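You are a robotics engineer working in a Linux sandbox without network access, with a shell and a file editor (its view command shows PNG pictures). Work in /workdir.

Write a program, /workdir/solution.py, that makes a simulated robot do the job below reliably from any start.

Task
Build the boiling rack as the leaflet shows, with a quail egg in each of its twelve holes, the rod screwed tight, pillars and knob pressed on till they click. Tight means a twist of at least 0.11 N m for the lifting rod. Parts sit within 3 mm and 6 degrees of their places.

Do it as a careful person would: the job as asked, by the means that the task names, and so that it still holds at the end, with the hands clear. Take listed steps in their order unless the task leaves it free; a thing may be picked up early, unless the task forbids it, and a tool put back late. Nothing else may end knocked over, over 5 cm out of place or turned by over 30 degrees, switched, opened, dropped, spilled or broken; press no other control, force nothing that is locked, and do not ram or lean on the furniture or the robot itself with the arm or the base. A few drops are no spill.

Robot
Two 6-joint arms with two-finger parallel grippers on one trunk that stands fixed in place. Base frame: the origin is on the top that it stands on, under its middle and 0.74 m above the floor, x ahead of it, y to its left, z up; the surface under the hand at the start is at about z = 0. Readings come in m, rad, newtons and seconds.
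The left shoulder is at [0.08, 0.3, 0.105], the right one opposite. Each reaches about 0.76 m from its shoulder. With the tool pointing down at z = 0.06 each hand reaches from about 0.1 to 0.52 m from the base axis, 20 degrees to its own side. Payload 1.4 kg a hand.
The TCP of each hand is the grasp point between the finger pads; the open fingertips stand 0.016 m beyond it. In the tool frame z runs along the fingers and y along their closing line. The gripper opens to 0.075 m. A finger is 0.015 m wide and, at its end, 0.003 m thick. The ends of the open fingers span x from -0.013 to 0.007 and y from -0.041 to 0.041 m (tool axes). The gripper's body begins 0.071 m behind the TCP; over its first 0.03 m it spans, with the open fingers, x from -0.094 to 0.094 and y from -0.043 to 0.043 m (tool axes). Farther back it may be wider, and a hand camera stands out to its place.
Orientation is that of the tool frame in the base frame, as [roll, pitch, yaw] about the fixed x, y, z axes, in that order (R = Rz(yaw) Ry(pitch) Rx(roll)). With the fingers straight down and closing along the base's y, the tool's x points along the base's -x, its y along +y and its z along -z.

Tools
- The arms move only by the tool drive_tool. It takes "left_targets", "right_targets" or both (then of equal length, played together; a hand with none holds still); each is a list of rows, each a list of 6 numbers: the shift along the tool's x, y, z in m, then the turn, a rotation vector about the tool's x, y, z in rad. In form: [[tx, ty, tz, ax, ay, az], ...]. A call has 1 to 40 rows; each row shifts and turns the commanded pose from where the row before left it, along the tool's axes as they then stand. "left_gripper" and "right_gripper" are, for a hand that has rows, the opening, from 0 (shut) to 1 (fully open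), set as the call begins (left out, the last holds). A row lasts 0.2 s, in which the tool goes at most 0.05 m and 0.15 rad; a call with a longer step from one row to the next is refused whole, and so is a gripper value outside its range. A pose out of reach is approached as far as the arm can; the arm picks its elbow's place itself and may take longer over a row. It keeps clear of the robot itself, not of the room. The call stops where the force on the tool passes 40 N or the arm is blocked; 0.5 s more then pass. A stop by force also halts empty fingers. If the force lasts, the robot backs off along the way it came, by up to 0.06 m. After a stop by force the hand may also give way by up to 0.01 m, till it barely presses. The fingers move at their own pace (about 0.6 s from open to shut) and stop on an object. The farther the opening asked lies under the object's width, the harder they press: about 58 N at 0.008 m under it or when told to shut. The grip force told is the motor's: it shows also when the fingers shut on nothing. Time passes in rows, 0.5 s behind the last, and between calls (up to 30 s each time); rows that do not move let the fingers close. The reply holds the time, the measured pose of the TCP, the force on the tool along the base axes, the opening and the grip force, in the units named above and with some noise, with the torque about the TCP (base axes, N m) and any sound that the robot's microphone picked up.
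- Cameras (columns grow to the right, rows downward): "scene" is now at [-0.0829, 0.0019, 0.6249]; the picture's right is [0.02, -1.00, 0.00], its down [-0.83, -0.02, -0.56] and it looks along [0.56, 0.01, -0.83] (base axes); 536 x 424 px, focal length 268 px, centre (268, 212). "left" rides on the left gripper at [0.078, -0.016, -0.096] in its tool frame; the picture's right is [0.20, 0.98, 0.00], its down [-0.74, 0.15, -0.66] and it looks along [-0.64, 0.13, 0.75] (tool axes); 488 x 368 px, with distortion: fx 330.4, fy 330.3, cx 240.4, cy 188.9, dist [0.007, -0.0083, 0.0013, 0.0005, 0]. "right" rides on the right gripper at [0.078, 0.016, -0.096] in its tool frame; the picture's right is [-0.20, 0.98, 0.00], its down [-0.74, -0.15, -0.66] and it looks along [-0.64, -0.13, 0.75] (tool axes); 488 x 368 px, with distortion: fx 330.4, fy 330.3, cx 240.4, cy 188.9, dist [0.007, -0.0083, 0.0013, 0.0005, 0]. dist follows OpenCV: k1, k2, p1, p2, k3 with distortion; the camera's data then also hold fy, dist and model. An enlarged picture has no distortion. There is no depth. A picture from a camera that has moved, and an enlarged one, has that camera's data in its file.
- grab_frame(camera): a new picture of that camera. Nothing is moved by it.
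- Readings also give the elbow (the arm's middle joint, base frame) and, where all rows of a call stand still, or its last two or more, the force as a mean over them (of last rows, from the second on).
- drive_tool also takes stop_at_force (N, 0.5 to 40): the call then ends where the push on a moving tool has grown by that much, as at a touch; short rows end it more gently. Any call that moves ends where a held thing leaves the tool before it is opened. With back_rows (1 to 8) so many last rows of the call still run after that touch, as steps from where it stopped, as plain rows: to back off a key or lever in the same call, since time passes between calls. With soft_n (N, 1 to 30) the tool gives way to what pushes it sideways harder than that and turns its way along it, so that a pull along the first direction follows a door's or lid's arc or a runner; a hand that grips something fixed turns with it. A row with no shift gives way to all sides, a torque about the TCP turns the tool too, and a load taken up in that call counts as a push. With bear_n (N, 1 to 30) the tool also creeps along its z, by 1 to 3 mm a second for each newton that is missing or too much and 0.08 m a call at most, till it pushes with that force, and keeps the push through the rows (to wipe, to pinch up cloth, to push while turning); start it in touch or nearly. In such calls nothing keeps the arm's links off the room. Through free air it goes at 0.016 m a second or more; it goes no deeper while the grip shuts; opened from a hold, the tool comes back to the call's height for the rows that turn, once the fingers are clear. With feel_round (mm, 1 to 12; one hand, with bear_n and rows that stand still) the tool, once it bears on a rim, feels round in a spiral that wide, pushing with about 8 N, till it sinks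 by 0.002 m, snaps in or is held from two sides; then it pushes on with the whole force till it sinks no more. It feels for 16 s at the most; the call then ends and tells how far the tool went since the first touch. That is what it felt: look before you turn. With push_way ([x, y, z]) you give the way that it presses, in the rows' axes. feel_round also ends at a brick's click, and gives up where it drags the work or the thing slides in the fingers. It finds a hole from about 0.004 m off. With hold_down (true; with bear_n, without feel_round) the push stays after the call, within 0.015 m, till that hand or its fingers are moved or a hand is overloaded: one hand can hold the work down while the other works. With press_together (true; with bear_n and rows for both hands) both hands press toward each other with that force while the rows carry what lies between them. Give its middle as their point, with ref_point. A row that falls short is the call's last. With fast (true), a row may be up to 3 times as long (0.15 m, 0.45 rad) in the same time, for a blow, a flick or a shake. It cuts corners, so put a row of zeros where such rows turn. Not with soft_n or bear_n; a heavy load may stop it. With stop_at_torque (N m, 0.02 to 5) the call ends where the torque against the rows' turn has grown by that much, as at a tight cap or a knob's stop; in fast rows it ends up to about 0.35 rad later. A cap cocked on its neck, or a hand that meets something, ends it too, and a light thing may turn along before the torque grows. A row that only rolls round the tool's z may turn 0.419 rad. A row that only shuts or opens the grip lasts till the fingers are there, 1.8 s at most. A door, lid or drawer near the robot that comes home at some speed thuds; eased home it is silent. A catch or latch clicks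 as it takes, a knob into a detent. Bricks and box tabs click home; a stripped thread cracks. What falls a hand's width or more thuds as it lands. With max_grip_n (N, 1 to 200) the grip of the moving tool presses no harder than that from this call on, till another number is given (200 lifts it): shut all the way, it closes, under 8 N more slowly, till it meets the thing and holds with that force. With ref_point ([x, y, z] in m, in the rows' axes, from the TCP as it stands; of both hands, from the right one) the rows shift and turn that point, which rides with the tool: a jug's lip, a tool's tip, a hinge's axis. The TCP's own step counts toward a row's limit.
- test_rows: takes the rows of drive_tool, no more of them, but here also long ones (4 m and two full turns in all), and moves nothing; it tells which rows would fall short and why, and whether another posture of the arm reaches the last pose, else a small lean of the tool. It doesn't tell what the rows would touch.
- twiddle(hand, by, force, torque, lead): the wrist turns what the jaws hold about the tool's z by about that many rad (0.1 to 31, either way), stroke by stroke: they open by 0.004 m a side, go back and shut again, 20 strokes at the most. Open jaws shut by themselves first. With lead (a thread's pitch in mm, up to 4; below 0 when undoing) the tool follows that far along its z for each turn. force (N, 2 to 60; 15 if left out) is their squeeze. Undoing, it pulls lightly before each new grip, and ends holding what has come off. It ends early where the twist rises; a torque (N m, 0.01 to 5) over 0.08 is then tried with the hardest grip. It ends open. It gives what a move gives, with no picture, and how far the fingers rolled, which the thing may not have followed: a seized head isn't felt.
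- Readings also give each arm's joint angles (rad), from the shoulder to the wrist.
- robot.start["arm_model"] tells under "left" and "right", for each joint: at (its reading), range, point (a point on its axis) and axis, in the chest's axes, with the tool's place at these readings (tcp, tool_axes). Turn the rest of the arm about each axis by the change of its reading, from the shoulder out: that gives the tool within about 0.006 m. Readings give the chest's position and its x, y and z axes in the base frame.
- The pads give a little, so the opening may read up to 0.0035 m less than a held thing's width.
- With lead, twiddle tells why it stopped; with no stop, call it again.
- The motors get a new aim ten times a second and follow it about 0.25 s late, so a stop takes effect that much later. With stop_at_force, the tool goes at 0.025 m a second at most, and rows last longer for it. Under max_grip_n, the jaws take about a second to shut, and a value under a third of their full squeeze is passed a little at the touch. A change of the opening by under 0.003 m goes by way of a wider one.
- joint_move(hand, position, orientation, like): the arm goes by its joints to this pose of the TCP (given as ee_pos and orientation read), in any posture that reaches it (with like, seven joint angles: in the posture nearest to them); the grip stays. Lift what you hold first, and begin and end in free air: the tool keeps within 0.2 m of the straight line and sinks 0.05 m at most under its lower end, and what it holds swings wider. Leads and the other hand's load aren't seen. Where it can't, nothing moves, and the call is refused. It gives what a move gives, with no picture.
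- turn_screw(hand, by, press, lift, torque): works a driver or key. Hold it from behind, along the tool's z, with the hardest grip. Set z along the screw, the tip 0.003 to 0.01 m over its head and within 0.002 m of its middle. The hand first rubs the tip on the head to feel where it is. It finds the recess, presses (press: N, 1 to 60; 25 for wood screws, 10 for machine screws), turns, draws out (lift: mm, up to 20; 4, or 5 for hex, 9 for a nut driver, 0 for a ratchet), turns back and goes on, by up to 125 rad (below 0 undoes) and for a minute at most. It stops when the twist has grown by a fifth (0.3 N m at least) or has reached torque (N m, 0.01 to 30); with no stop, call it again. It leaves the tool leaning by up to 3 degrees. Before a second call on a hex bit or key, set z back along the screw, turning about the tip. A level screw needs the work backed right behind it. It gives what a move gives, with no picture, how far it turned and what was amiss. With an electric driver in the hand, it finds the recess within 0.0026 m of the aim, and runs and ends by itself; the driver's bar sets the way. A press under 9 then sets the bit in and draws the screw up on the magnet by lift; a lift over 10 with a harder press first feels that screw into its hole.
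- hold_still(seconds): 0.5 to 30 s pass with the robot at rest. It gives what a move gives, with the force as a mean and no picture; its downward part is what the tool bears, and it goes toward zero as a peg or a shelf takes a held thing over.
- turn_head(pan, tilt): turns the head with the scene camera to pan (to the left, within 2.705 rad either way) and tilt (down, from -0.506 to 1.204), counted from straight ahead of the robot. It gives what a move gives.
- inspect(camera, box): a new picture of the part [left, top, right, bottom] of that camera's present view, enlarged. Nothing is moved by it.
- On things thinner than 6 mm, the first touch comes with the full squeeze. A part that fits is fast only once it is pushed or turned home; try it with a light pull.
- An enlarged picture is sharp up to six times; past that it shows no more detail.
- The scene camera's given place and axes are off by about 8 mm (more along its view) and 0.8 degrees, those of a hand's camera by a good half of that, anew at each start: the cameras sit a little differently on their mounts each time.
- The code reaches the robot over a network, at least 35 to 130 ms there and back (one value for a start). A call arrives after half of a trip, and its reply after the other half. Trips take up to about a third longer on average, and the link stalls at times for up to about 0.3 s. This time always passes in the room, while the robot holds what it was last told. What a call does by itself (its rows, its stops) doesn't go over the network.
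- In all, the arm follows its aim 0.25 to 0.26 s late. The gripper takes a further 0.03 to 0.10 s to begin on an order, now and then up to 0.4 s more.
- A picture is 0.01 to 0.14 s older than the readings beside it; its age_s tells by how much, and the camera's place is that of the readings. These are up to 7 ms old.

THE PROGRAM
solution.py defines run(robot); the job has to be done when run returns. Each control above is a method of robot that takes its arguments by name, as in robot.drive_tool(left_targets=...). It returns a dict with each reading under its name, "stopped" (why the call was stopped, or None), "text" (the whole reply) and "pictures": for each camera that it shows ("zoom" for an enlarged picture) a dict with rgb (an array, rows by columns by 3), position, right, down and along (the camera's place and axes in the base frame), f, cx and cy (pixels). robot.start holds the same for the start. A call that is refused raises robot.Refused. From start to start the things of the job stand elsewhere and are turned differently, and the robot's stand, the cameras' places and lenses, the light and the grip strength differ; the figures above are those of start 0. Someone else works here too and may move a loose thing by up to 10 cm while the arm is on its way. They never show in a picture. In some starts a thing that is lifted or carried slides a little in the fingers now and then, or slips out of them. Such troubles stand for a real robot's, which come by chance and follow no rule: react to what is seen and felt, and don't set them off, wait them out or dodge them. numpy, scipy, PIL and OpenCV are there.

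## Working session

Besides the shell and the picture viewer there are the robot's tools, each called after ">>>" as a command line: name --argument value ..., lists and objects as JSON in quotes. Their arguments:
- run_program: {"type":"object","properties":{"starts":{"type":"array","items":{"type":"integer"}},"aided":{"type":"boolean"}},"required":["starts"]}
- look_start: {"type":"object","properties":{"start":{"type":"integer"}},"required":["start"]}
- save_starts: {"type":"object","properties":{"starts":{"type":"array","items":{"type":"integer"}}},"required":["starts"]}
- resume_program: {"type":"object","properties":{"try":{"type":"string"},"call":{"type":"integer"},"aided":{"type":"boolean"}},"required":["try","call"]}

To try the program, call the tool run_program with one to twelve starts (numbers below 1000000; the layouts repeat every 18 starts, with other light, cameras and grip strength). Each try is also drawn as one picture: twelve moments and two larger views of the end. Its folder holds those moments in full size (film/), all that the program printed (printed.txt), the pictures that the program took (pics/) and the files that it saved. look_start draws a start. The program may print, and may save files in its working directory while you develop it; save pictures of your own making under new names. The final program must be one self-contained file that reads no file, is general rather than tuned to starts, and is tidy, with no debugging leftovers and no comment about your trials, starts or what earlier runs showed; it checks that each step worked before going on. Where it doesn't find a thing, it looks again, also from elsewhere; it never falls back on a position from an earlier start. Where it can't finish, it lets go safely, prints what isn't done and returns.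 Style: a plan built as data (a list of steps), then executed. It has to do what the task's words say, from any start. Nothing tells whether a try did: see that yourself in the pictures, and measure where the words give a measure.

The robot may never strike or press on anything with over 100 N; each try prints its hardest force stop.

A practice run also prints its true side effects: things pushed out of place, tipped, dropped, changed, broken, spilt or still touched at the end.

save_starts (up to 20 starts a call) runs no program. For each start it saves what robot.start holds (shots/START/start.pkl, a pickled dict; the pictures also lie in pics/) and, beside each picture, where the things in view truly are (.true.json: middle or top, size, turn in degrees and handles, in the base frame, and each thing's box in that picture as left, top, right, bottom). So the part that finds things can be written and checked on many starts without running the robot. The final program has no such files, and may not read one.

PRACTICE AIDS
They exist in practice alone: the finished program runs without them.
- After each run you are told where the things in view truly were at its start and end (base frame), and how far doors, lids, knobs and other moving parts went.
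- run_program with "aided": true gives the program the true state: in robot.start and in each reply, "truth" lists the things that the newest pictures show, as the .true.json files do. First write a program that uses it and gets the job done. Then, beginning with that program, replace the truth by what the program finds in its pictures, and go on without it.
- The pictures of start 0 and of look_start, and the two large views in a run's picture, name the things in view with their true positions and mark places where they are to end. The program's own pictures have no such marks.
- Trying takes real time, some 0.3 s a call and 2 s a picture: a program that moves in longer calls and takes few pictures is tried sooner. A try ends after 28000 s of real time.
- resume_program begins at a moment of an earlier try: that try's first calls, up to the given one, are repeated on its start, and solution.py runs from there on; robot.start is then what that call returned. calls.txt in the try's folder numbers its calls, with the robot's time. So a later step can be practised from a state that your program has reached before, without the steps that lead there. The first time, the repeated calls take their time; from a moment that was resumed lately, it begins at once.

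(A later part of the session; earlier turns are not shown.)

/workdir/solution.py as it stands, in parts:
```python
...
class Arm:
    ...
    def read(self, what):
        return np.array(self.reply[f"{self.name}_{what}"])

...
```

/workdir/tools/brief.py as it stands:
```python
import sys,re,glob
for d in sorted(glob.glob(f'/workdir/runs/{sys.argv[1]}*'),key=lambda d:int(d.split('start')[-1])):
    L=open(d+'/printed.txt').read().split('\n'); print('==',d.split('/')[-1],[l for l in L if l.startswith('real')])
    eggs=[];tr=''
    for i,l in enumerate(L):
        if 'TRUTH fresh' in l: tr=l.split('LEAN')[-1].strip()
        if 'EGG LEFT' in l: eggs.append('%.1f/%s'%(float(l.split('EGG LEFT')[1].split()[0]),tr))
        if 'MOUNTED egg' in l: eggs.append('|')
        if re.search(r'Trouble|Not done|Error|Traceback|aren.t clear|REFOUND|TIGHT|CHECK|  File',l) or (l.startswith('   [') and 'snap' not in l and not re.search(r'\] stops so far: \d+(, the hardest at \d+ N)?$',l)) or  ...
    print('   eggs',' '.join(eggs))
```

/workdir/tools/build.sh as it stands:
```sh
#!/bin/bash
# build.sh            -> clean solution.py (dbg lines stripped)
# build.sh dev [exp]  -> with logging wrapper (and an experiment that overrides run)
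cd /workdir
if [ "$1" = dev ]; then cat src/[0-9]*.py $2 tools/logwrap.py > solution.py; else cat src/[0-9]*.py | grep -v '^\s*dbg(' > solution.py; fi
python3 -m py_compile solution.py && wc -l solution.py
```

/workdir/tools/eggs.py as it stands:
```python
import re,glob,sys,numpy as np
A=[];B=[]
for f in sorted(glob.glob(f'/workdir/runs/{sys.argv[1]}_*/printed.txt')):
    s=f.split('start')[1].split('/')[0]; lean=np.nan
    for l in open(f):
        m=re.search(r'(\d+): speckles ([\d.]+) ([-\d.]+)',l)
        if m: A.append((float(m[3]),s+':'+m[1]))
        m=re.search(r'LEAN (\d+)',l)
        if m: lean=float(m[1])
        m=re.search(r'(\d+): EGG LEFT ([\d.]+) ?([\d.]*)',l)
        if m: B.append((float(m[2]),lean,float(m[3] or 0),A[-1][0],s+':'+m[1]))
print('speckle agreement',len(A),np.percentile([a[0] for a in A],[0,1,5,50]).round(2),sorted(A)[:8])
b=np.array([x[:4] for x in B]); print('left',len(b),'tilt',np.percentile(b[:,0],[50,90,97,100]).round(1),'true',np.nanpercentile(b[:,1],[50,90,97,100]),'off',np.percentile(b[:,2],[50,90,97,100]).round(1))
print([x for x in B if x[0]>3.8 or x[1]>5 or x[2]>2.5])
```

```bash
cat /tmp/bash_jobs.1000/3148250745e1/stdout | cut -c1-230
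```

```text
RESULT 18 missing [] pics 31 cpu 10
RESULT 19 missing [] pics 44 cpu 38
RESULT 20 missing [] pics 39 cpu 15
RESULT 21 missing [] pics 31 cpu 13
RESULT 22 missing [] pics 31 cpu 15
RESULT 23 missing ['rod'] pics 85 cpu 131
RESULT 24 missing [] pics 31 cpu 10
RESULT 25 missing [] pics 31 cpu 10
RESULT 26 missing [] pics 38 cpu 56
RESULT 27 missing [] pics 31 cpu 10
RESULT 28 missing [] pics 31 cpu 10
RESULT 29 missing [] pics 32 cpu 11
RESULT 30 missing [] pics 31 cpu 10
RESULT 31 missing [] pics 31 cpu 12
RESULT 32 missing [] pics 31 cpu 14
RESULT 33 missing [] pics 31 cpu 11
RESULT 34 missing [] pics 40 cpu 36
RESULT 35 missing [] pics 35 cpu 12
START 18
pR12:2.0 pR-16:3.5    travel right option 16 cost 2.29
pL36:4.4 eR6:1.6 eR0:1.6 eL18:3.3 eR0:1.2 eL-8:2.7 eL0:1.1 uL12:2.4 rR24:2.9    stroke left [ 75.   0. 240.]
eL0:1.4 eR0:2.2 eL0:1.7 eL0:1.7 eL-16:4.4 eL-16:4.7 kR30:5.6 
cpu 52
START 19
pL-48:7.9* pR12:2.1 pL0:1.6 pR0:1.4 eL12:2.1 eR0:1.8 eR12:1.9 eR12:1.8 eR0:1.6 eR0:1.2 uL18:2.7 rR18:2.5    stroke right [150.   0. 225.]
eL-16:3.4 eR12:2.0 eR6:2.6 eR0:1.9 eR36:4.0 eL-16:4.9 kR18:2.3 
cpu 45
START 20
pL12:2.3 pR0:1.4 pL36:4.9 eR18:2.8 eL18:2.5 eR0:2.2 eR0:1.3 eL6:3.1 eL-8:3.3 uL24:3.0    travel left option 16 cost 2.39
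   travel left option 16 cost 1.63
rR24:3.0    stroke left [ 75.   6. 225.]
eL18:3.3 eL12:2.7 eL12:2.6 eR0:2.1 eL-16:4.3    travel left option 16 cost 1.02
eL18:5.4 kR24:2.7 
cpu 59
START 21
pR-8:1.8 pR24:3.0 pR36:4.0 eL6:1.7 eL0:1.7 eR12:1.8 eL0:1.4 eR0:1.9 eR0:1.1 uL12:3.5 rR12:2.0    stroke right [165.   0. 225.]
eR0:1.2    travel right option 16 cost 0.94
eL0:2.2 eR0:1.4 eL-16:3.2 eR0:1.6 eR0:1.8 kR12:2.3 
cpu 32
START 22
pR12:2.0 pR0:1.5 pR24:3.0 eL12:2.1 eL0:1.9 eR12:1.9 eL0:1.5 eR0:1.6 eR0:1.2 uL18:2.9    travel left option 16 cost 1.79
rR18:2.5    stroke right [150.   0. 225.]
eR12:1.9 eR12:2.1 eR6:2.2 eR0:1.5 eR42:5.5 eL-16:4.6 kR18:2.3 
cpu 44
START 23
pR-16:3.3    travel right option 16 cost 3.22
pR6:1.6 pR18:4.6 eR-16:3.5 eR12:4.8 eR0:1.7 eR0:4.5 eR24:2.6 eR0:3.5 uR-8:2.6 
TROUBLE set the rod through the hub no rod is in sight

cpu 75
START 24
pR12:2.1 pR0:1.6 pL12:2.2 eR0:1.3 eR0:1.7 eL12:1.9 eR0:1.1 eR0:1.4 eL0:1.3 uL0:2.3 rR18:2.6    stroke left [ 60.   0. 225.]
eL6:1.6    travel left option 16 cost 0.99
eR0:1.8 eL0:1.5 eL6:2.1 eL12:2.2 eL-16:4.1 kR18:2.4 
cpu 30
START 25
pR0:1.4 pR0:1.3 pR0:1.4 eR0:1.5 eR0:1.5 eR12:1.8 eL0:1.3 eR0:1.9 eR0:1.1 uL6:2.2 rR12:2.0    stroke right [165.   0. 225.]
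eL-8:2.7 eR0:1.2 eR0:1.7 eR0:1.4 eR0:2.6 eL-16:4.9 kR18:2.6 
cpu 45
START 26
pL0:1.7 pR24:3.2 pL48:5.2* pL0:1.0 eR0:1.3 eR0:1.4 eL12:3.2 eR0:1.3 eL0:1.2 eL0:1.4 uL0:2.7 rR18:2.3    stroke left [ 60.   0. 225.]
eR6:1.8 eL0:1.9 eL-8:3.3 eR0:1.6 eL-16:4.2    travel left option 16 cost 1.19
eL-16:5.6 kR-36:5.3* kL12:2.1 
cpu 127
START 27
pR0:1.3 pR0:1.6 pR30:3.1 eL6:1.6 eR0:1.6 eR12:1.7 eL0:1.2 eR0:1.4 eR0:1.0 uL12:2.3    travel left option 16 cost 2.25
rR12:2.0    stroke right [165.   0. 225.]
eR0:1.1 eR0:1.2 eL12:2.6 eL0:1.8 eR24:5.9 eL-16:4.2 kR12:1.7 
cpu 36
START 28
pL12:2.6 pR6:1.9 pR18:3.1    travel right option 16 cost 3.56
eR0:1.4 eR0:1.6 eR0:1.1 eL6:2.0 eR0:1.2 eL0:1.3 uL0:1.4    travel left option 16 cost 1.54
rR18:2.5    stroke left [ 60.   0. 225.]
eL12:2.1 eR0:1.9 eR0:1.9 eL-8:3.7 eL-16:4.1    travel left option 16 cost 1.86
   travel left option 16 cost 2.07
eL-16:4.3 kL12:2.1 
cpu 41
START 29
pR30:4.9 pR42:5.4 pL36:4.4 eR12:2.3 eL12:2.1 eR6:1.9 eR0:1.7 eR12:2.1 eR0:2.0 uL18:4.2 rR18:2.8    stroke right [150.   6. 225.]
eR18:2.7 eL18:2.7 eR12:2.3 eL12:2.2 eR0:1.9 eR12:2.3 kR18:2.5 
cpu 77
START 30
pL18:2.8 pR0:1.4 pL12:2.2 eR12:2.0 eR6:1.9 eL30:3.3 eR6:1.7 eL6:2.2 eL0:1.5 uL6:2.1 rR30:3.3    stroke left [ 75.   6. 225.]
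eL18:2.5 eR12:2.5 eL-16:2.9 eR-8:2.4 eL0:2.1 eL18:2.8 kR30:3.3 
cpu 35
START 31
pR12:2.0 pR0:1.6 pR12:2.2 eR0:1.7 eL6:2.0 eR12:2.0 eL6:2.1 eR0:1.9 eR0:1.6 uL24:3.2    travel left option 16 cost 3.65
rR18:2.6    stroke right [150.   0. 225.]
eR12:2.1 eL18:2.6 eR6:1.9 eR0:1.5 eR0:1.8 eR12:2.4 kR18:2.6 
cpu 27
START 32
pL24:3.1 pR6:1.6 pR24:2.8 eR18:2.5 eL12:2.1 eR12:2.4 eR6:1.9 eL6:1.8 eL0:1.4 uL12:2.6    travel left option 16 cost 4.21
   travel left option 16 cost 2.99
rR30:3.3    stroke left [ 30.  12. 135.]
eR42:4.7 eL18:3.2 eR18:2.6 eR12:2.3 eL18:3.2 eL12:2.2 kL24:3.1 
cpu 46
START 33
pR6:1.8 pR24:3.3 pR12:2.4 eR12:2.3 eR0:1.6 eL6:2.2 eR0:1.6 eL-8:2.8 eL0:1.5 uL-8:4.1 rR24:3.0    stroke left [ 75.   0. 225.]
eL12:2.1 eR12:2.4 eL0:1.5 eR0:2.2 eL0:4.7    travel right option 16 cost 1.24
eL12:5.0 kL12:2.0 
cpu 40
START 34
pR0:1.2 pR0:1.7 pL-48:5.9* pL0:0.9 eR0:1.3 eL12:1.8 eR0:1.1 eR0:1.5 eL0:0.9 eL0:1.3 uL0:1.4 rR24:2.9    stroke left [ 45.   0. 225.]
eR0:1.4 eL0:1.7 eR0:1.4 eR0:2.2 eL0:1.7 eL0:2.0 kR12:2.1 
cpu 56
START 35
pR12:2.1 pR0:1.3 pR0:1.3 eR0:1.5 eL12:2.2 eR0:1.7 eL0:1.8 eR0:1.5 eR0:1.5 uL18:3.3    travel left option 16 cost 2.45
   travel left option 16 cost 5.12
rR18:2.6    stroke right [150.   0. 225.]
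eL18:3.2 eR12:2.0 eR0:1.9 eL24:3.1 eR6:2.5 eL-8:5.1 kR-16:3.1 
cpu 50
```

```bash
cd /workdir; tools/build.sh dev; grep -c "practice" solution.py; python3 -c "import ast;ast.parse(open('solution.py').read())"
```

```text
1988 solution.py
0
```

>>> run_program --starts '[108,109,110,111,113,116,118,119,121,122,124,125]' --aided true

```text
start 108: the program ran to its end; ended at 1215 s after 924 calls; force stops 0; side effects: none; picture: runs/025_start108/film.png
truly, at the start (base frame, m): egg rack base middle [0.277, 0.055, 0.016], turned -95.0 degrees; upper egg tier middle [0.396, 0.265, 0.01], turned 102.0 degrees; fresh quail egg middle [0.164, 0.29, 0.023], turned 133.0 degrees; fresh quail egg middle [0.213, 0.296, 0.023], turned 145.0 degrees; fresh quail egg middle [0.169, 0.24, 0.023], turned 56.0 degrees; fresh quail egg middle [0.219, 0.246, 0.023], turned -171.0 degrees; fresh quail egg middle [0.175, 0.191, 0.023], turned 12.0 degrees; fresh quail egg middle [0.225, 0.196, 0.023], turned -140.0 degrees; fresh quail egg middle [0.138, -0.108, 0.023], turned 4.0 degrees; fresh quail egg middle [0.187, -0.101, 0.023], turned 10.0 degrees; fresh quail egg middle [0.145, -0.157, 0.023], turned 13.0 degrees; fresh quail egg middle [0.194, -0.15, 0.023], turned 119.0 degrees; fresh quail egg middle [0.152, -0.207, 0.023], turned -132.0 degrees; fresh quail egg middle [0.201, -0.2, 0.023], turned 69.0 degrees; rack pillar middle [0.478, 0.031, 0.028], turned 116.0 degrees; rack pillar middle [0.443, -0.104, 0.036], turned -7.0 degrees
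truly, at the end (base frame, m): egg rack base middle [0.286, 0.033, 0.016], turned -87.0 degrees; upper egg tier middle [0.286, 0.032, 0.071], turned 34.0 degrees; fresh quail egg middle [0.243, 0.054, 0.073], turned 43.0 degrees; fresh quail egg middle [0.283, 0.08, 0.073], turned -137.0 degrees; fresh quail egg middle [0.327, 0.059, 0.073], turned -160.0 degrees; fresh quail egg middle [0.329, 0.011, 0.073], turned 45.0 degrees; fresh quail egg middle [0.289, -0.015, 0.073], turned -69.0 degrees; fresh quail egg middle [0.246, 0.006, 0.073], turned -30.0 degrees; fresh quail egg middle [0.246, 0.006, 0.024], turned 72.0 degrees; rack pillar middle [0.249, 0.09, 0.043], turned 90.0 degrees; rack pillar middle [0.256, -0.028, 0.043], turned -65.0 degrees; lifting rod middle [0.286, 0.033, 0.078], turned -44.0 degrees; rack knob middle [0.286, 0.033, 0.143], turned 169.0 degrees; pot support arm middle [0.235, 0.459, 0.073], turned -90.0 degrees; pot support arm middle [0.29, 0.459, 0.073], turned -90.0 degrees; pot support arm middle [0.345, 0.459, 0.073], turned -90.0 degrees

start 109: the program ran to its end; ended at 1371 s after 924 calls; force stops 0; side effects: none; picture: runs/025_start109/film.png
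truly, at the start (base frame, m): egg rack base middle [0.355, -0.04, 0.016], turned -89.0 degrees; upper egg tier middle [0.433, 0.179, 0.01], turned -172.0 degrees; fresh quail egg middle [0.165, 0.205, 0.023], turned 149.0 degrees; fresh quail egg middle [0.211, 0.223, 0.023], turned 161.0 degrees; fresh quail egg middle [0.184, 0.158, 0.023], turned 71.0 degrees; fresh quail egg middle [0.23, 0.177, 0.023], turned -155.0 degrees; fresh quail egg middle [0.202, 0.112, 0.023], turned 27.0 degrees; fresh quail egg middle [0.249, 0.131, 0.023], turned -124.0 degrees; fresh quail egg middle [0.211, -0.211, 0.023], turned 6.0 degrees; fresh quail egg middle [0.26, -0.203, 0.023], turned 12.0 degrees; fresh quail egg middle [0.219, -0.261, 0.023], turned 15.0 degrees; fresh quail egg middle [0.268, -0.252, 0.023], turned 120.0 degrees; fresh quail egg middle [0.228, -0.31, 0.023], turned -130.0 degrees; fresh quail egg middle [0.277, -0.302, 0.023], turned 71.0 degrees; rack pillar middle [0.19, -0.015, 0.028], turned -57.0 degrees; rack pillar middle [0.452, -0.121, 0.007], turned -180.0 degrees
truly, at the end (base frame, m): egg rack base middle [0.355, -0.04, 0.016], turned -94.0 degrees; upper egg tier middle [0.355, -0.039, 0.071], turned 146.0 degrees; fresh quail egg middle [0.351, -0.088, 0.073], turned 85.0 degrees; fresh quail egg middle [0.311, -0.06, 0.073], turned -2.0 degrees; fresh quail egg middle [0.358, 0.008, 0.073], turned 47.0 degrees; fresh quail egg middle [0.315, -0.013, 0.073], turned 53.0 degrees; fresh quail egg middle [0.394, -0.066, 0.073], turned 114.0 degrees; fresh quail egg middle [0.398, -0.018, 0.073], turned -78.0 degrees; rack pillar middle [0.317, -0.096, 0.043], turned 162.0 degrees; rack pillar middle [0.325, 0.021, 0.043], turned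 -67.0 degrees; lifting rod middle [0.355, -0.04, 0.078], turned -49.0 degrees; rack knob middle [0.355, -0.04, 0.143], turned 135.0 degrees; pot support arm middle [0.285, 0.359, 0.073], turned -90.0 degrees; pot support arm middle [0.34, 0.359, 0.073], turned -90.0 degrees; pot support arm middle [0.395, 0.359, 0.073], turned -90.0 degrees; arm holder middle [0.34, 0.355, 0.026], turned -90.0 degrees

start 110: the program ran to its end; ended at 1084 s after 799 calls; force stops 0; side effects: none; picture: runs/025_start110/film.png
truly, at the start (base frame, m): egg rack base middle [0.359, 0.04, 0.016], turned -83.0 degrees; upper egg tier middle [0.434, 0.254, 0.01], turned -76.0 degrees; fresh quail egg middle [0.233, 0.329, 0.023], turned 128.0 degrees; fresh quail egg middle [0.283, 0.33, 0.023], turned 140.0 degrees; fresh quail egg middle [0.234, 0.279, 0.023], turned 50.0 degrees; fresh quail egg middle [0.284, 0.279, 0.023], turned -176.0 degrees; fresh quail egg middle [0.235, 0.229, 0.023], turned 6.0 degrees; fresh quail egg middle [0.285, 0.229, 0.023], turned -146.0 degrees; fresh quail egg middle [0.157, -0.117, 0.023], turned 10.0 degrees; fresh quail egg middle [0.205, -0.105, 0.023], turned 16.0 degrees; fresh quail egg middle [0.169, -0.166, 0.023], turned 19.0 degrees; fresh quail egg middle [0.218, -0.153, 0.023], turned 125.0 degrees; fresh quail egg middle [0.182, -0.214, 0.023], turned -126.0 degrees; fresh quail egg middle [0.23, -0.202, 0.023], turned 75.0 degrees; rack pillar middle [0.221, 0.002, 0.028], turned -28.0 degrees; rack pillar middle [0.19, -0.047, 0.028], turned -133.0 degrees
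truly, at the end (base frame, m): egg rack base middle [0.361, 0.039, 0.016], turned -93.0 degrees; upper egg tier middle [0.361, 0.04, 0.071], turned -93.0 degrees; fresh quail egg middle [0.363, 0.088, 0.073], turned -113.0 degrees; fresh quail egg middle [0.32, 0.066, 0.073], turned 44.0 degrees; fresh quail egg middle [0.318, 0.018, 0.073], turned 7.0 degrees; fresh quail egg middle [0.32, 0.065, 0.024], turned 17.0 degrees; fresh quail egg middle [0.403, 0.062, 0.073], turned 150.0 degrees; fresh quail egg middle [0.358, -0.008, 0.073], turned 63.0 degrees; fresh quail egg middle [0.401, 0.014, 0.073], turned 95.0 degrees; rack pillar middle [0.324, -0.018, 0.043], turned -120.0 degrees; rack pillar middle [0.329, 0.1, 0.043], turned 113.0 degrees; lifting rod middle [0.361, 0.039, 0.078], turned -60.0 degrees; rack knob middle [0.361, 0.039, 0.143], turned -32.0 degrees; pot support arm middle [0.285, 0.459, 0.073], turned -90.0 degrees; pot support arm middle [0.34, 0.459, 0.073], turned -90.0 degrees; pot support arm middle [0.395, 0.459, 0.073], turned -90.0 degrees

start 111: the program ran to its end; ended at 1139 s after 851 calls; force stops 0; side effects: none; picture: runs/025_start111/film.png
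truly, at the start (base frame, m): egg rack base middle [0.273, -0.07, 0.016], turned -94.0 degrees; upper egg tier middle [0.443, 0.14, 0.01], turned -104.0 degrees; fresh quail egg middle [0.226, 0.193, 0.023], turned 114.0 degrees; fresh quail egg middle [0.275, 0.182, 0.023], turned 126.0 degrees; fresh quail egg middle [0.215, 0.144, 0.023], turned 37.0 degrees; fresh quail egg middle [0.264, 0.133, 0.023], turned 170.0 degrees; fresh quail egg middle [0.204, 0.095, 0.023], turned -7.0 degrees; fresh quail egg middle [0.253, 0.084, 0.023], turned -159.0 degrees; fresh quail egg middle [0.236, -0.242, 0.023], turned -2.0 degrees; fresh quail egg middle [0.286, -0.241, 0.023], turned 3.0 degrees; fresh quail egg middle [0.238, -0.292, 0.023], turned 7.0 degrees; fresh quail egg middle [0.288, -0.291, 0.023], turned 112.0 degrees; fresh quail egg middle [0.239, -0.342, 0.023], turned -138.0 degrees; fresh quail egg middle [0.289, -0.341, 0.023], turned 63.0 degrees; rack pillar middle [0.119, -0.189, 0.028], turned -175.0 degrees; rack pillar middle [0.634, -0.324, 0.028], turned -79.0 degrees
truly, at the end (base frame, m): egg rack base middle [0.271, -0.072, 0.016], turned -101.0 degrees; upper egg tier middle [0.272, -0.072, 0.071], turned 139.0 degrees; fresh quail egg middle [0.281, -0.024, 0.073], turned 161.0 degrees; fresh quail egg middle [0.236, -0.04, 0.073], turned -180.0 degrees; fresh quail egg middle [0.308, -0.103, 0.073], turned -155.0 degrees; fresh quail egg middle [0.262, -0.119, 0.024], turned -133.0 degrees; fresh quail egg middle [0.317, -0.056, 0.073], turned -37.0 degrees; fresh quail egg middle [0.226, -0.088, 0.024], turned -134.0 degrees; fresh quail egg middle [0.263, -0.119, 0.073], turned 45.0 degrees; fresh quail egg middle [0.227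, -0.087, 0.073], turned -123.0 degrees; rack pillar middle [0.249, -0.008, 0.043], turned 67.0 degrees; lifting rod middle [0.271, -0.072, 0.078], turned -63.0 degrees; rack knob middle [0.271, -0.072, 0.143], turned 45.0 degrees; pot support arm middle [0.285, 0.359, 0.073], turned -90.0 degrees; pot support arm middle [0.34, 0.359, 0.073], turned -90.0 degrees; pot support arm middle [0.395, 0.359, 0.073], turned -90.0 degrees

start 113: the program ran to its end; ended at 1183 s after 930 calls; force stops 0; side effects: none; picture: runs/025_start113/film.png
truly, at the start (base frame, m): egg rack base middle [0.345, -0.244, 0.016], turned -94.0 degrees; upper egg tier middle [0.433, -0.02, 0.01], turned -89.0 degrees; fresh quail egg middle [0.147, -0.037, 0.023], turned 94.0 degrees; fresh quail egg middle [0.189, -0.064, 0.023], turned 106.0 degrees; fresh quail egg middle [0.12, -0.079, 0.023], turned 17.0 degrees; fresh quail egg middle [0.162, -0.106, 0.023], turned 150.0 degrees; fresh quail egg middle [0.093, -0.121, 0.023], turned -27.0 degrees; fresh quail egg middle [0.136, -0.148, 0.023], turned -179.0 degrees; fresh quail egg middle [0.158, -0.421, 0.023], turned 6.0 degrees; fresh quail egg middle [0.207, -0.412, 0.023], turned 12.0 degrees; fresh quail egg middle [0.167, -0.47, 0.023], turned 16.0 degrees; fresh quail egg middle [0.216, -0.461, 0.023], turned 121.0 degrees; fresh quail egg middle [0.176, -0.519, 0.023], turned -130.0 degrees; fresh quail egg middle [0.225, -0.51, 0.023], turned 71.0 degrees; rack pillar middle [0.444, -0.533, 0.036], turned 77.0 degrees; rack pillar middle [0.299, -0.385, 0.028], turned 45.0 degrees
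truly, at the end (base frame, m): egg rack base middle [0.344, -0.245, 0.016], turned -98.0 degrees; upper egg tier middle [0.344, -0.245, 0.071], turned -98.0 degrees; fresh quail egg middle [0.338, -0.292, 0.073], turned -32.0 degrees; fresh quail egg middle [0.389, -0.227, 0.073], turned 25.0 degrees; fresh quail egg middle [0.351, -0.197, 0.073], turned 47.0 degrees; fresh quail egg middle [0.3, -0.263, 0.073], turned 74.0 degrees; fresh quail egg middle [0.382, -0.274, 0.073], turned -111.0 degrees; fresh quail egg middle [0.306, -0.215, 0.073], turned -121.0 degrees; rack pillar middle [0.411, -0.254, 0.043], turned 67.0 degrees; rack pillar middle [0.319, -0.182, 0.043], turned -77.0 degrees; lifting rod middle [0.344, -0.245, 0.078], turned -50.0 degrees; rack knob middle [0.344, -0.245, 0.143], turned 144.0 degrees; small gas cylinder middle [0.341, 0.33, 0.089], turned -90.0 degrees; pot support arm middle [0.285, 0.159, 0.073], turned -90.0 degrees; pot support arm middle [0.34, 0.159, 0.073], turned -90.0 degrees; pulp egg holder middle [0.192, -0.463, 0.007], turned -79.0 degrees

start 116: the program ran to its end; ended at 1267 s after 821 calls; force stops 0; side effects: none; picture: runs/025_start116/film.png
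truly, at the start (base frame, m): egg rack base middle [0.216, 0.052, 0.016], turned 87.0 degrees; upper egg tier middle [0.439, 0.266, 0.01], turned 2.0 degrees; fresh quail egg middle [0.153, 0.287, 0.023], turned 161.0 degrees; fresh quail egg middle [0.194, 0.315, 0.023], turned 173.0 degrees; fresh quail egg middle [0.182, 0.245, 0.023], turned 84.0 degrees; fresh quail egg middle [0.223, 0.274, 0.023], turned -143.0 degrees; fresh quail egg middle [0.21, 0.204, 0.023], turned 40.0 degrees; fresh quail egg middle [0.251, 0.233, 0.023], turned -112.0 degrees; fresh quail egg middle [0.231, -0.104, 0.023], turned 9.0 degrees; fresh quail egg middle [0.28, -0.092, 0.023], turned 15.0 degrees; fresh quail egg middle [0.243, -0.152, 0.023], turned 18.0 degrees; fresh quail egg middle [0.292, -0.141, 0.023], turned 124.0 degrees; fresh quail egg middle [0.254, -0.201, 0.023], turned -127.0 degrees; fresh quail egg middle [0.303, -0.19, 0.023], turned 74.0 degrees; rack pillar middle [0.528, 0.154, 0.028], turned 71.0 degrees; rack pillar middle [0.522, -0.154, 0.028], turned 29.0 degrees
truly, at the end (base frame, m): egg rack base middle [0.295, 0.089, 0.016], turned 94.0 degrees; upper egg tier middle [0.296, 0.089, 0.071], turned -26.0 degrees; fresh quail egg middle [0.253, 0.11, 0.073], turned -88.0 degrees; fresh quail egg middle [0.293, 0.137, 0.073], turned -89.0 degrees; fresh quail egg middle [0.336, 0.115, 0.073], turned -158.0 degrees; fresh quail egg middle [0.335, 0.116, 0.024], turned 110.0 degrees; fresh quail egg middle [0.338, 0.067, 0.073], turned 22.0 degrees; fresh quail egg middle [0.298, 0.041, 0.024], turned -17.0 degrees; fresh quail egg middle [0.256, 0.062, 0.073], turned -117.0 degrees; fresh quail egg middle [0.299, 0.041, 0.073], turned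 25.0 degrees; rack pillar middle [0.325, 0.15, 0.043], turned 45.0 degrees; rack pillar middle [0.227, 0.085, 0.043], turned 62.0 degrees; rack pillar middle [0.333, 0.033, 0.043], turned 112.0 degrees; lifting rod middle [0.295, 0.089, 0.078], turned -34.0 degrees; rack knob middle [0.295, 0.089, 0.143], turned 21.0 degrees; pot support arm middle [0.285, 0.459, 0.073], turned -90.0 degrees

start 118: the program ran to its end; ended at 1040 s after 767 calls; force stops 0; side effects: none; picture: runs/025_start118/film.png
truly, at the start (base frame, m): egg rack base middle [0.253, 0.033, 0.016], turned 161.0 degrees; upper egg tier middle [0.441, 0.299, 0.01], turned -99.0 degrees; fresh quail egg middle [0.248, 0.334, 0.023], turned 114.0 degrees; fresh quail egg middle [0.297, 0.322, 0.023], turned 126.0 degrees; fresh quail egg middle [0.237, 0.285, 0.023], turned 36.0 degrees; fresh quail egg middle [0.285, 0.274, 0.023], turned 169.0 degrees; fresh quail egg middle [0.225, 0.237, 0.023], turned -8.0 degrees; fresh quail egg middle [0.274, 0.225, 0.023], turned -160.0 degrees; fresh quail egg middle [0.27, -0.149, 0.023], turned -1.0 degrees; fresh quail egg middle [0.32, -0.147, 0.023], turned 4.0 degrees; fresh quail egg middle [0.272, -0.199, 0.023], turned 8.0 degrees; fresh quail egg middle [0.322, -0.197, 0.023], turned 113.0 degrees; fresh quail egg middle [0.275, -0.249, 0.023], turned -137.0 degrees; fresh quail egg middle [0.324, -0.247, 0.023], turned 64.0 degrees; rack pillar middle [0.512, -0.227, 0.028], turned 96.0 degrees; rack pillar middle [0.483, 0.04, 0.028], turned -5.0 degrees
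truly, at the end (base frame, m): egg rack base middle [0.252, 0.032, 0.016], turned 155.0 degrees; upper egg tier middle [0.253, 0.032, 0.071], turned 155.0 degrees; fresh quail egg middle [0.248, 0.079, 0.073], turned -110.0 degrees; fresh quail egg middle [0.209, 0.051, 0.073], turned -23.0 degrees; fresh quail egg middle [0.292, 0.059, 0.073], turned -11.0 degrees; fresh quail egg middle [0.296, 0.012, 0.073], turned 149.0 degrees; fresh quail egg middle [0.296, 0.012, 0.024], turned -138.0 degrees; fresh quail egg middle [0.213, 0.003, 0.073], turned 66.0 degrees; fresh quail egg middle [0.257, -0.016, 0.024], turned 128.0 degrees; fresh quail egg middle [0.257, -0.016, 0.073], turned 149.0 degrees; rack pillar middle [0.224, -0.03, 0.043], turned 178.0 degrees; rack pillar middle [0.32, 0.038, 0.043], turned -59.0 degrees; lifting rod middle [0.252, 0.032, 0.078], turned -57.0 degrees; rack knob middle [0.252, 0.032, 0.143], turned 95.0 degrees; pot support arm middle [0.285, 0.459, 0.073], turned -90.0 degrees; pot support arm middle [0.34, 0.459, 0.073], turned -90.0 degrees

start 119: the program ran to its end; ended at 1277 s after 1000 calls; force stops 0; side effects: none; picture: runs/025_start119/film.png
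truly, at the start (base frame, m): egg rack base middle [0.384, -0.046, 0.016], turned -153.0 degrees; upper egg tier middle [0.452, 0.178, 0.01], turned -86.0 degrees; fresh quail egg middle [0.15, 0.157, 0.023], turned 105.0 degrees; fresh quail egg middle [0.197, 0.138, 0.023], turned 117.0 degrees; fresh quail egg middle [0.131, 0.111, 0.023], turned 27.0 degrees; fresh quail egg middle [0.178, 0.092, 0.023], turned 161.0 degrees; fresh quail egg middle [0.112, 0.064, 0.023], turned -17.0 degrees; fresh quail egg middle [0.159, 0.046, 0.023], turned -169.0 degrees; fresh quail egg middle [0.155, -0.107, 0.023], turned 11.0 degrees; fresh quail egg middle [0.203, -0.094, 0.023], turned 17.0 degrees; fresh quail egg middle [0.168, -0.155, 0.023], turned 20.0 degrees; fresh quail egg middle [0.216, -0.143, 0.023], turned 125.0 degrees; fresh quail egg middle [0.181, -0.204, 0.023], turned -125.0 degrees; fresh quail egg middle [0.229, -0.191, 0.023], turned 76.0 degrees; rack pillar middle [0.491, -0.219, 0.028], turned -40.0 degrees; rack pillar middle [0.522, -0.004, 0.028], turned -146.0 degrees
truly, at the end (base frame, m): egg rack base middle [0.381, -0.044, 0.016], turned -159.0 degrees; upper egg tier middle [0.381, -0.044, 0.071], turned -159.0 degrees; fresh quail egg middle [0.389, 0.003, 0.073], turned 94.0 degrees; fresh quail egg middle [0.344, -0.014, 0.024], turned -31.0 degrees; fresh quail egg middle [0.344, -0.014, 0.073], turned 84.0 degrees; fresh quail egg middle [0.374, -0.092, 0.024], turned 52.0 degrees; fresh quail egg middle [0.419, -0.074, 0.073], turned 28.0 degrees; fresh quail egg middle [0.337, -0.062, 0.073], turned 54.0 degrees; fresh quail egg middle [0.426, -0.027, 0.073], turned 28.0 degrees; fresh quail egg middle [0.374, -0.091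, 0.073], turned 17.0 degrees; rack pillar middle [0.424, 0.009, 0.043], turned 10.0 degrees; rack pillar middle [0.314, -0.034, 0.043], turned 161.0 degrees; lifting rod middle [0.381, -0.044, 0.078], turned -39.0 degrees; rack knob middle [0.381, -0.044, 0.143], turned -115.0 degrees; pot support arm middle [0.285, 0.359, 0.073], turned -90.0 degrees; pot support arm middle [0.34, 0.359, 0.073], turned -90.0 degrees

start 121: the program ran to its end; ended at 1172 s after 905 calls; force stops 0; side effects: none; picture: runs/025_start121/film.png
truly, at the start (base frame, m): egg rack base middle [0.353, -0.061, 0.016], turned -91.0 degrees; upper egg tier middle [0.445, 0.189, 0.01], turned -79.0 degrees; fresh quail egg middle [0.129, 0.153, 0.023], turned 131.0 degrees; fresh quail egg middle [0.179, 0.157, 0.023], turned 143.0 degrees; fresh quail egg middle [0.133, 0.103, 0.023], turned 54.0 degrees; fresh quail egg middle [0.183, 0.107, 0.023], turned -173.0 degrees; fresh quail egg middle [0.137, 0.053, 0.023], turned 9.0 degrees; fresh quail egg middle [0.187, 0.057, 0.023], turned -142.0 degrees; fresh quail egg middle [0.252, -0.201, 0.023], turned -8.0 degrees; fresh quail egg middle [0.302, -0.204, 0.023], turned -2.0 degrees; fresh quail egg middle [0.249, -0.251, 0.023], turned 2.0 degrees; fresh quail egg middle [0.299, -0.254, 0.023], turned 107.0 degrees; fresh quail egg middle [0.246, -0.301, 0.023], turned -143.0 degrees; fresh quail egg middle [0.296, -0.304, 0.023], turned 58.0 degrees; rack pillar middle [0.325, 0.077, 0.028], turned 54.0 degrees; rack pillar middle [0.227, -0.003, 0.028], turned 67.0 degrees
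truly, at the end (base frame, m): egg rack base middle [0.301, -0.084, 0.016], turned -94.0 degrees; upper egg tier middle [0.301, -0.083, 0.071], turned -94.0 degrees; fresh quail egg middle [0.305, -0.036, 0.024], turned 97.0 degrees; fresh quail egg middle [0.298, -0.131, 0.073], turned 53.0 degrees; fresh quail egg middle [0.305, -0.036, 0.073], turned 99.0 degrees; fresh quail egg middle [0.341, -0.11, 0.073], turned 1.0 degrees; fresh quail egg middle [0.258, -0.104, 0.073], turned 76.0 degrees; fresh quail egg middle [0.344, -0.063, 0.024], turned 59.0 degrees; fresh quail egg middle [0.297, -0.131, 0.024], turned -49.0 degrees; fresh quail egg middle [0.345, -0.063, 0.073], turned 75.0 degrees; fresh quail egg middle [0.262, -0.056, 0.073], turned 94.0 degrees; lifting rod middle [0.301, -0.084, 0.078], turned -38.0 degrees; rack knob middle [0.301, -0.084, 0.143], turned 26.0 degrees; pot support arm middle [0.285, 0.359, 0.073], turned -90.0 degrees; pot support arm middle [0.34, 0.359, 0.073], turned -90.0 degrees; pot support arm middle [0.395, 0.359, 0.073], turned -90.0 degrees

start 122: the program ran to its end; ended at 1184 s after 860 calls; force stops 0; side effects: none; picture: runs/025_start122/film.png
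truly, at the start (base frame, m): egg rack base middle [0.421, 0.041, 0.016], turned -92.0 degrees; upper egg tier middle [0.444, 0.223, 0.01], turned -94.0 degrees; fresh quail egg middle [0.173, 0.215, 0.023], turned 106.0 degrees; fresh quail egg middle [0.22, 0.197, 0.023], turned 118.0 degrees; fresh quail egg middle [0.155, 0.168, 0.023], turned 29.0 degrees; fresh quail egg middle [0.202, 0.15, 0.023], turned 162.0 degrees; fresh quail egg middle [0.138, 0.121, 0.023], turned -15.0 degrees; fresh quail egg middle [0.184, 0.103, 0.023], turned -167.0 degrees; fresh quail egg middle [0.242, -0.111, 0.023], turned -1.0 degrees; fresh quail egg middle [0.292, -0.108, 0.023], turned 5.0 degrees; fresh quail egg middle [0.245, -0.161, 0.023], turned 9.0 degrees; fresh quail egg middle [0.296, -0.158, 0.023], turned 114.0 degrees; fresh quail egg middle [0.249, -0.211, 0.023], turned -136.0 degrees; fresh quail egg middle [0.298, -0.208, 0.023], turned 65.0 degrees; rack pillar middle [0.237, -0.053, 0.028], turned -25.0 degrees; rack pillar middle [0.154, -0.1, 0.028], turned 125.0 degrees
truly, at the end (base frame, m): egg rack base middle [0.411, 0.041, 0.016], turned -108.0 degrees; upper egg tier middle [0.411, 0.042, 0.071], turned -108.0 degrees; fresh quail egg middle [0.379, 0.077, 0.073], turned 33.0 degrees; fresh quail egg middle [0.458, 0.052, 0.073], turned -19.0 degrees; fresh quail egg middle [0.458, 0.051, 0.024], turned 106.0 degrees; fresh quail egg middle [0.364, 0.032, 0.073], turned 20.0 degrees; fresh quail egg middle [0.426, 0.087, 0.073], turned 3.0 degrees; fresh quail egg middle [0.396, -0.004, 0.073], turned 34.0 degrees; fresh quail egg middle [0.443, 0.006, 0.073], turned 61.0 degrees; fresh quail egg middle [0.443, 0.005, 0.024], turned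 118.0 degrees; rack pillar middle [0.476, 0.02, 0.043], turned -11.0 degrees; rack pillar middle [0.361, -0.004, 0.043], turned 93.0 degrees; lifting rod middle [0.411, 0.041, 0.078], turned -66.0 degrees; rack knob middle [0.411, 0.041, 0.143], turned -35.0 degrees; pot support arm middle [0.285, 0.459, 0.073], turned -90.0 degrees; pot support arm middle [0.34, 0.459, 0.073], turned -90.0 degrees

start 124: the program ran to its end; ended at 1466 s after 1053 calls; force stops 1, the hardest at 49 N; side effects: none; picture: runs/025_start124/film.png
truly, at the start (base frame, m): egg rack base middle [0.17, 0.012, 0.016], turned -90.0 degrees; upper egg tier middle [0.434, 0.306, 0.01], turned -96.0 degrees; fresh quail egg middle [0.248, 0.265, 0.023], turned 113.0 degrees; fresh quail egg middle [0.296, 0.253, 0.023], turned 125.0 degrees; fresh quail egg middle [0.236, 0.216, 0.023], turned 35.0 degrees; fresh quail egg middle [0.284, 0.204, 0.023], turned 169.0 degrees; fresh quail egg middle [0.224, 0.168, 0.023], turned -9.0 degrees; fresh quail egg middle [0.272, 0.156, 0.023], turned -160.0 degrees; fresh quail egg middle [0.303, -0.163, 0.023], turned -2.0 degrees; fresh quail egg middle [0.353, -0.161, 0.023], turned 4.0 degrees; fresh quail egg middle [0.304, -0.213, 0.023], turned 7.0 degrees; fresh quail egg middle [0.355, -0.211, 0.023], turned 112.0 degrees; fresh quail egg middle [0.306, -0.263, 0.023], turned -138.0 degrees; fresh quail egg middle [0.356, -0.261, 0.023], turned 63.0 degrees; rack pillar middle [0.191, -0.107, 0.028], turned 55.0 degrees; rack pillar middle [0.373, -0.017, 0.028], turned 24.0 degrees
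truly, at the end (base frame, m): egg rack base middle [0.172, 0.011, 0.016], turned -98.0 degrees; upper egg tier middle [0.172, 0.01, 0.071], turned 142.0 degrees; fresh quail egg middle [0.178, 0.058, 0.073], turned 180.0 degrees; fresh quail egg middle [0.178, 0.058, 0.024], turned 158.0 degrees; fresh quail egg middle [0.133, 0.039, 0.073], turned 121.0 degrees; fresh quail egg middle [0.216, 0.028, 0.073], turned -155.0 degrees; fresh quail egg middle [0.209, -0.019, 0.073], turned -23.0 degrees; fresh quail egg middle [0.209, -0.019, 0.024], turned 32.0 degrees; fresh quail egg middle [0.165, -0.038, 0.073], turned -51.0 degrees; fresh quail egg middle [0.127, -0.008, 0.073], turned -163.0 degrees; rack pillar middle [0.239, 0.002, 0.043], turned 63.0 degrees; rack pillar middle [0.146, 0.073, 0.043], turned 22.0 degrees; lifting rod middle [0.172, 0.011, 0.078], turned -38.0 degrees; rack knob middle [0.172, 0.011, 0.143], turned -167.0 degrees; pot support arm middle [0.285, 0.459, 0.073], turned -90.0 degrees; pot support arm middle [0.34, 0.459, 0.073], turned -90.0 degrees

start 125: the program ran to its end; ended at 1080 s after 850 calls; force stops 0; side effects: none; picture: runs/025_start125/film.png
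truly, at the start (base frame, m): egg rack base middle [0.339, -0.051, 0.016], turned -157.0 degrees; upper egg tier middle [0.425, 0.152, 0.01], turned -90.0 degrees; fresh quail egg middle [0.249, 0.21, 0.023], turned 109.0 degrees; fresh quail egg middle [0.297, 0.195, 0.023], turned 121.0 degrees; fresh quail egg middle [0.234, 0.162, 0.023], turned 31.0 degrees; fresh quail egg middle [0.281, 0.147, 0.023], turned 165.0 degrees; fresh quail egg middle [0.218, 0.115, 0.023], turned -13.0 degrees; fresh quail egg middle [0.266, 0.1, 0.023], turned -164.0 degrees; fresh quail egg middle [0.255, -0.216, 0.023], turned -5.0 degrees; fresh quail egg middle [0.305, -0.217, 0.023], turned 1.0 degrees; fresh quail egg middle [0.255, -0.266, 0.023], turned 5.0 degrees; fresh quail egg middle [0.305, -0.267, 0.023], turned 110.0 degrees; fresh quail egg middle [0.255, -0.316, 0.023], turned -140.0 degrees; fresh quail egg middle [0.304, -0.317, 0.023], turned 61.0 degrees; rack pillar middle [0.359, -0.414, 0.028], turned -74.0 degrees; rack pillar middle [0.359, -0.292, 0.028], turned 63.0 degrees
truly, at the end (base frame, m): egg rack base middle [0.341, -0.051, 0.016], turned -162.0 degrees; upper egg tier middle [0.341, -0.051, 0.071], turned -162.0 degrees; fresh quail egg middle [0.295, -0.065, 0.073], turned 53.0 degrees; fresh quail egg middle [0.305, -0.018, 0.073], turned -104.0 degrees; fresh quail egg middle [0.331, -0.098, 0.073], turned 72.0 degrees; fresh quail egg middle [0.376, -0.083, 0.073], turned 72.0 degrees; fresh quail egg middle [0.351, -0.004, 0.073], turned 0.0 degrees; fresh quail egg middle [0.386, -0.036, 0.073], turned 51.0 degrees; rack pillar middle [0.274, -0.036, 0.043], turned -11.0 degrees; rack pillar middle [0.361, -0.116, 0.043],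 turned 95.0 degrees; lifting rod middle [0.341, -0.051, 0.078], turned -59.0 degrees; rack knob middle [0.341, -0.051, 0.143], turned 86.0 degrees; pot support arm middle [0.285, 0.359, 0.073], turned -90.0 degrees; pot support arm middle [0.34, 0.359, 0.073], turned -90.0 degrees; pot support arm middle [0.395, 0.359, 0.073], turned -90.0 degrees; arm holder middle [0.34, 0.355, 0.026], turned -90.0 degrees
```

```bash
cd /workdir; python3 tools/brief.py 025 170 | grep -v "REFOUND\|TIGHT" | head -90; python3 tools/eggs.py 025 | tail -20 | cut -c1-200
```

```text
== 025_start108 ['real 2883 cpu 292 calls 924']
   Trouble in the step 'stand six eggs in the base': the egg can't be lined up
   Trouble in the step 'stand six eggs in the base': the egg can't be lined up
    525: travel left option 16 cost 2.601
   eggs 1.8/3 | 0.5/0 | 0.6/1 | 0.6/1 | 0.7/1 | 5.1/3 0.9/3 | 1.7/1 | 0.5/3 | 4.0/3 0.9/1 | 0.9/1 | 0.2/0 | 0.8/3 |
== 025_start109 ['real 3414 cpu 455 calls 924']
   Trouble in the step 'press the three pillars onto the base': the pillar isn't where it should be
    [288 drive_tool] right hand out of reach, approached as far as the arm can: row 7 (row 7: the arm would meet the robot's body; short by 0.006 m and 0.0 rad)
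   eggs 1.3/1 | 1.2/0 | 1.3/1 | 0.7/1 | 0.6/1 | 2.8/3 | 0.5/0 | 0.9/0 | 1.4/0 | 0.2/3 | 2.6/5 | 1.3/3 |
== 025_start110 ['real 2680 cpu 250 calls 799']
   Trouble in the step 'set the rod through the hub': the rod sticks on its way down
    [593 drive_tool] stopped in row 18 (left hand): the torque grew by the amount asked; the commanded pose is now the measured one
   eggs 0.4/0 | 0.7/1 | 0.4/0 | 0.6/0 | 0.8/1 | 1.7/0 1.2/2 | 0.7/1 | 1.2/0 | 1.0/1 | 1.1/1 | 1.2/3 | 0.3/4 |
== 025_start111 ['real 2711 cpu 248 calls 851']
    405: travel left option 16 cost 3.046
    414: travel left option 16 cost 5.059
   eggs 2.8/0 | 1.2/0 | 1.4/0 | 1.4/2 | 1.2/1 | 1.5/2 | 1.4/2 | 0.9/0 | 1.3/1 | 0.2/0 | 0.5/0 | 1.3/3 |
== 025_start113 ['real 3259 cpu 425 calls 930']
   eggs 2.0/3 | 1.6/0 | 1.6/1 | 0.5/1 | 1.4/2 | 0.9/0 | 0.7/1 | 0.6/1 | 1.8/2 | 0.9/1 | 1.1/3 | 0.7/1 |
== 025_start116 ['real 3011 cpu 379 calls 821']
   Trouble in the step 'look the table over': the head camera doesn't find the base
    [215 drive_tool] left hand out of reach, approached as far as the arm can: row 4 (row 4: the arm would meet the robot's body; short by 0.006 m and 0.0 rad)
   eggs 1.6/1 | 2.6/3 | 1.0/1 | 0.6/1 | 0.1/1 | 0.5/1 | 1.4/3 | 3.2/3 | 0.5/0 | 0.9/0 | 1.8/3 | 1.1/0 |
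== 025_start118 ['real 2556 cpu 239 calls 767']
    209: travel right option 16 cost 2.617
    369: travel left option 16 cost 3.827
   eggs 0.6/1 | 0.3/1 | 0.3/1 | 0.3/0 | 0.9/1 | 1.5/1 | 0.2/1 | 0.2/1 | 1.8/3 | 0.8/0 | 2.3/3 | 0.7/0 |
== 025_start119 ['real 3248 cpu 381 calls 1000']
    125: travel right option 16 cost 2.038
    427: travel left option 16 cost 2.401
    [770 drive_tool] left hand out of reach, approached as far as the arm can: row 1 (row 1: the arm would meet the robot's body; short by 0.003 m and 0.017 rad)
    [772 drive_tool] left hand out of reach, approached as far as the arm can: row 1 (row 1: the arm would meet the robot's body; short by 0.007 m and 0.0 rad)
    [774 drive_tool] left hand out of reach, approached as far as the arm can: row 1 (row 1: the arm would meet the robot's body; short by 0.007 m and 0.0 rad)
    [776 drive_tool] left hand out of reach, approached as far as the arm can: row 1 (row 1: the arm would meet the robot's body; short by 0.007 m and 0.0 rad)
    [778 drive_tool] left hand out of reach, approached as far as the arm can: row 1 (row 1: the arm would meet the robot's body; short by 0.007 m and 0.0 rad)
    [780 drive_tool] left hand out of reach, approached as far as the arm can: row 1 (row 1: the arm would meet the robot's body; short by 0.007 m and 0.0 rad)
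    [782 drive_tool] left hand out of reach, approached as far as the arm can: row 1 (row 1: the arm would meet the robot's body; short by 0.007 m and 0.0 rad)
    [784 drive_tool] left hand out of reach, approached as far as the arm can: row 1 (row 1: the arm would meet the robot's body; short by 0.007 m and 0.0 rad)
    [786 drive_tool] left hand out of reach, approached as far as the arm can: row 1 (row 1: the arm would meet the robot's body; short by 0.008 m and 0.0 rad)
   Trouble in the step 'stand six eggs in the upper tier': the fingers can't be centred on the egg
   eggs 0.4/0 | 1.0/0 | 3.8/3 0.6/1 | 0.4/1 | 0.5/2 | 4.6/4 0.9/2 | 0.8/1 | 0.5/0 | 1.3/0 | 0.3/0 | 0.2/0 | 2.8/3 |
== 025_start121 ['real 2813 cpu 250 calls 905']
   Trouble in the step 'look the table over': the head camera doesn't find the base
    458: travel left option 16 cost 4.255
   eggs 1.6/1 | 1.1/0 | 1.7/2 | 1.2/1 | 0.5/2 | 0.9/1 | 0.1/0 | 2.2/3 | 0.9/1 | 0.6/2 | 0.2/0 | 0.7/3 |
== 025_start122 ['real 2819 cpu 278 calls 860']
    327: travel left option 16 cost 2.784
    336: travel left option 16 cost 3.039
   eggs 0.3/1 | 1.9/0 | 0.3/0 | 1.9/1 | 0.8/0 | 0.2/0 | 0.3/3 | 0.5/0 | 1.3/4 | 1.3/1 | 1.1/0 | 0.8/0 |
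== 025_start124 ['real 3703 cpu 548 calls 1053']
   Trouble in the step 'press the three pillars onto the base': the pillar has slid to the fingertips
    [262 drive_tool] left hand out of reach, approached as far as the arm can: row 22 (row 22: the arm would meet the robot's body; short by 0.003 m and 0.07 rad)
   Trouble in the step 'press the three pillars onto the base': the left arm was stopped on its way
   Trouble in the step 'press the three pillars onto the base': the pillar can't be brought to its place as it is held
    [371 drive_tool] stops so far: 1, the hardest at 49 N | stopped in row 6 (left hand): the force on the tool passed its limit at 49 N (the readings are from after the sto
   Trouble in the step 'press the three pillars onto the base': the pillar isn't where it should be
    426: travel left option 16 cost 6.279
   eggs 0.3/0 | 1.7/0 | 0.7/0 | 1.7/1 | 1.4/2 | 1.4/3 | 0.7/1 | 1.9/2 | 1.6/1 | 2.5/3 | 0.7/1 | 0.7/3 |
== 025_start125 ['real 2675 cpu 276 calls 850']
    319: travel left option 16 cost 2.175
    326: travel left option 16 cost 7.249
    [780 drive_tool] stops so far: 1 | stopped in row 8 (right hand): the arm was blocked (arm near the robot's body); the commanded pose is now the measured one
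   Trouble in the step 'press the knob onto the rod': the right arm was stopped on its way
   eggs 0.2/0 | 1.0/0 | 1.3/0 | 0.8/0 | 1.5/0 | 1.9/1 | 0.9/2 | 1.2/1 | 1.4/1 | 0.6/1 | 2.0/3 | 0.1/3 |
speckle agreement 710 [0.52 0.63 0.72 0.91] [(0.525, '124:562'), (0.539, '124:1004'), (0.565, '125:739'), (0.585, '125:696'), (0.605, '116:301'), (0.624, '121:328'), (0.626, '124:486'), (0.629, '116:3
left 149 tilt [0.9 2.  3.  5.1] true [1. 3. 3. 5.] off [0.3 1.  1.5 3. ]
[(5.084, 3.0, 0.865, 0.912, '108:328'), (3.997, 3.0, 0.533, 0.85, '108:808'), (1.712, 0.0, 3.037, 0.81, '110:324'), (3.81, 3.0, 1.193, 0.826, '119:316'), (4.556, 4.0, 0.345, 0.776, '119:404')]
```

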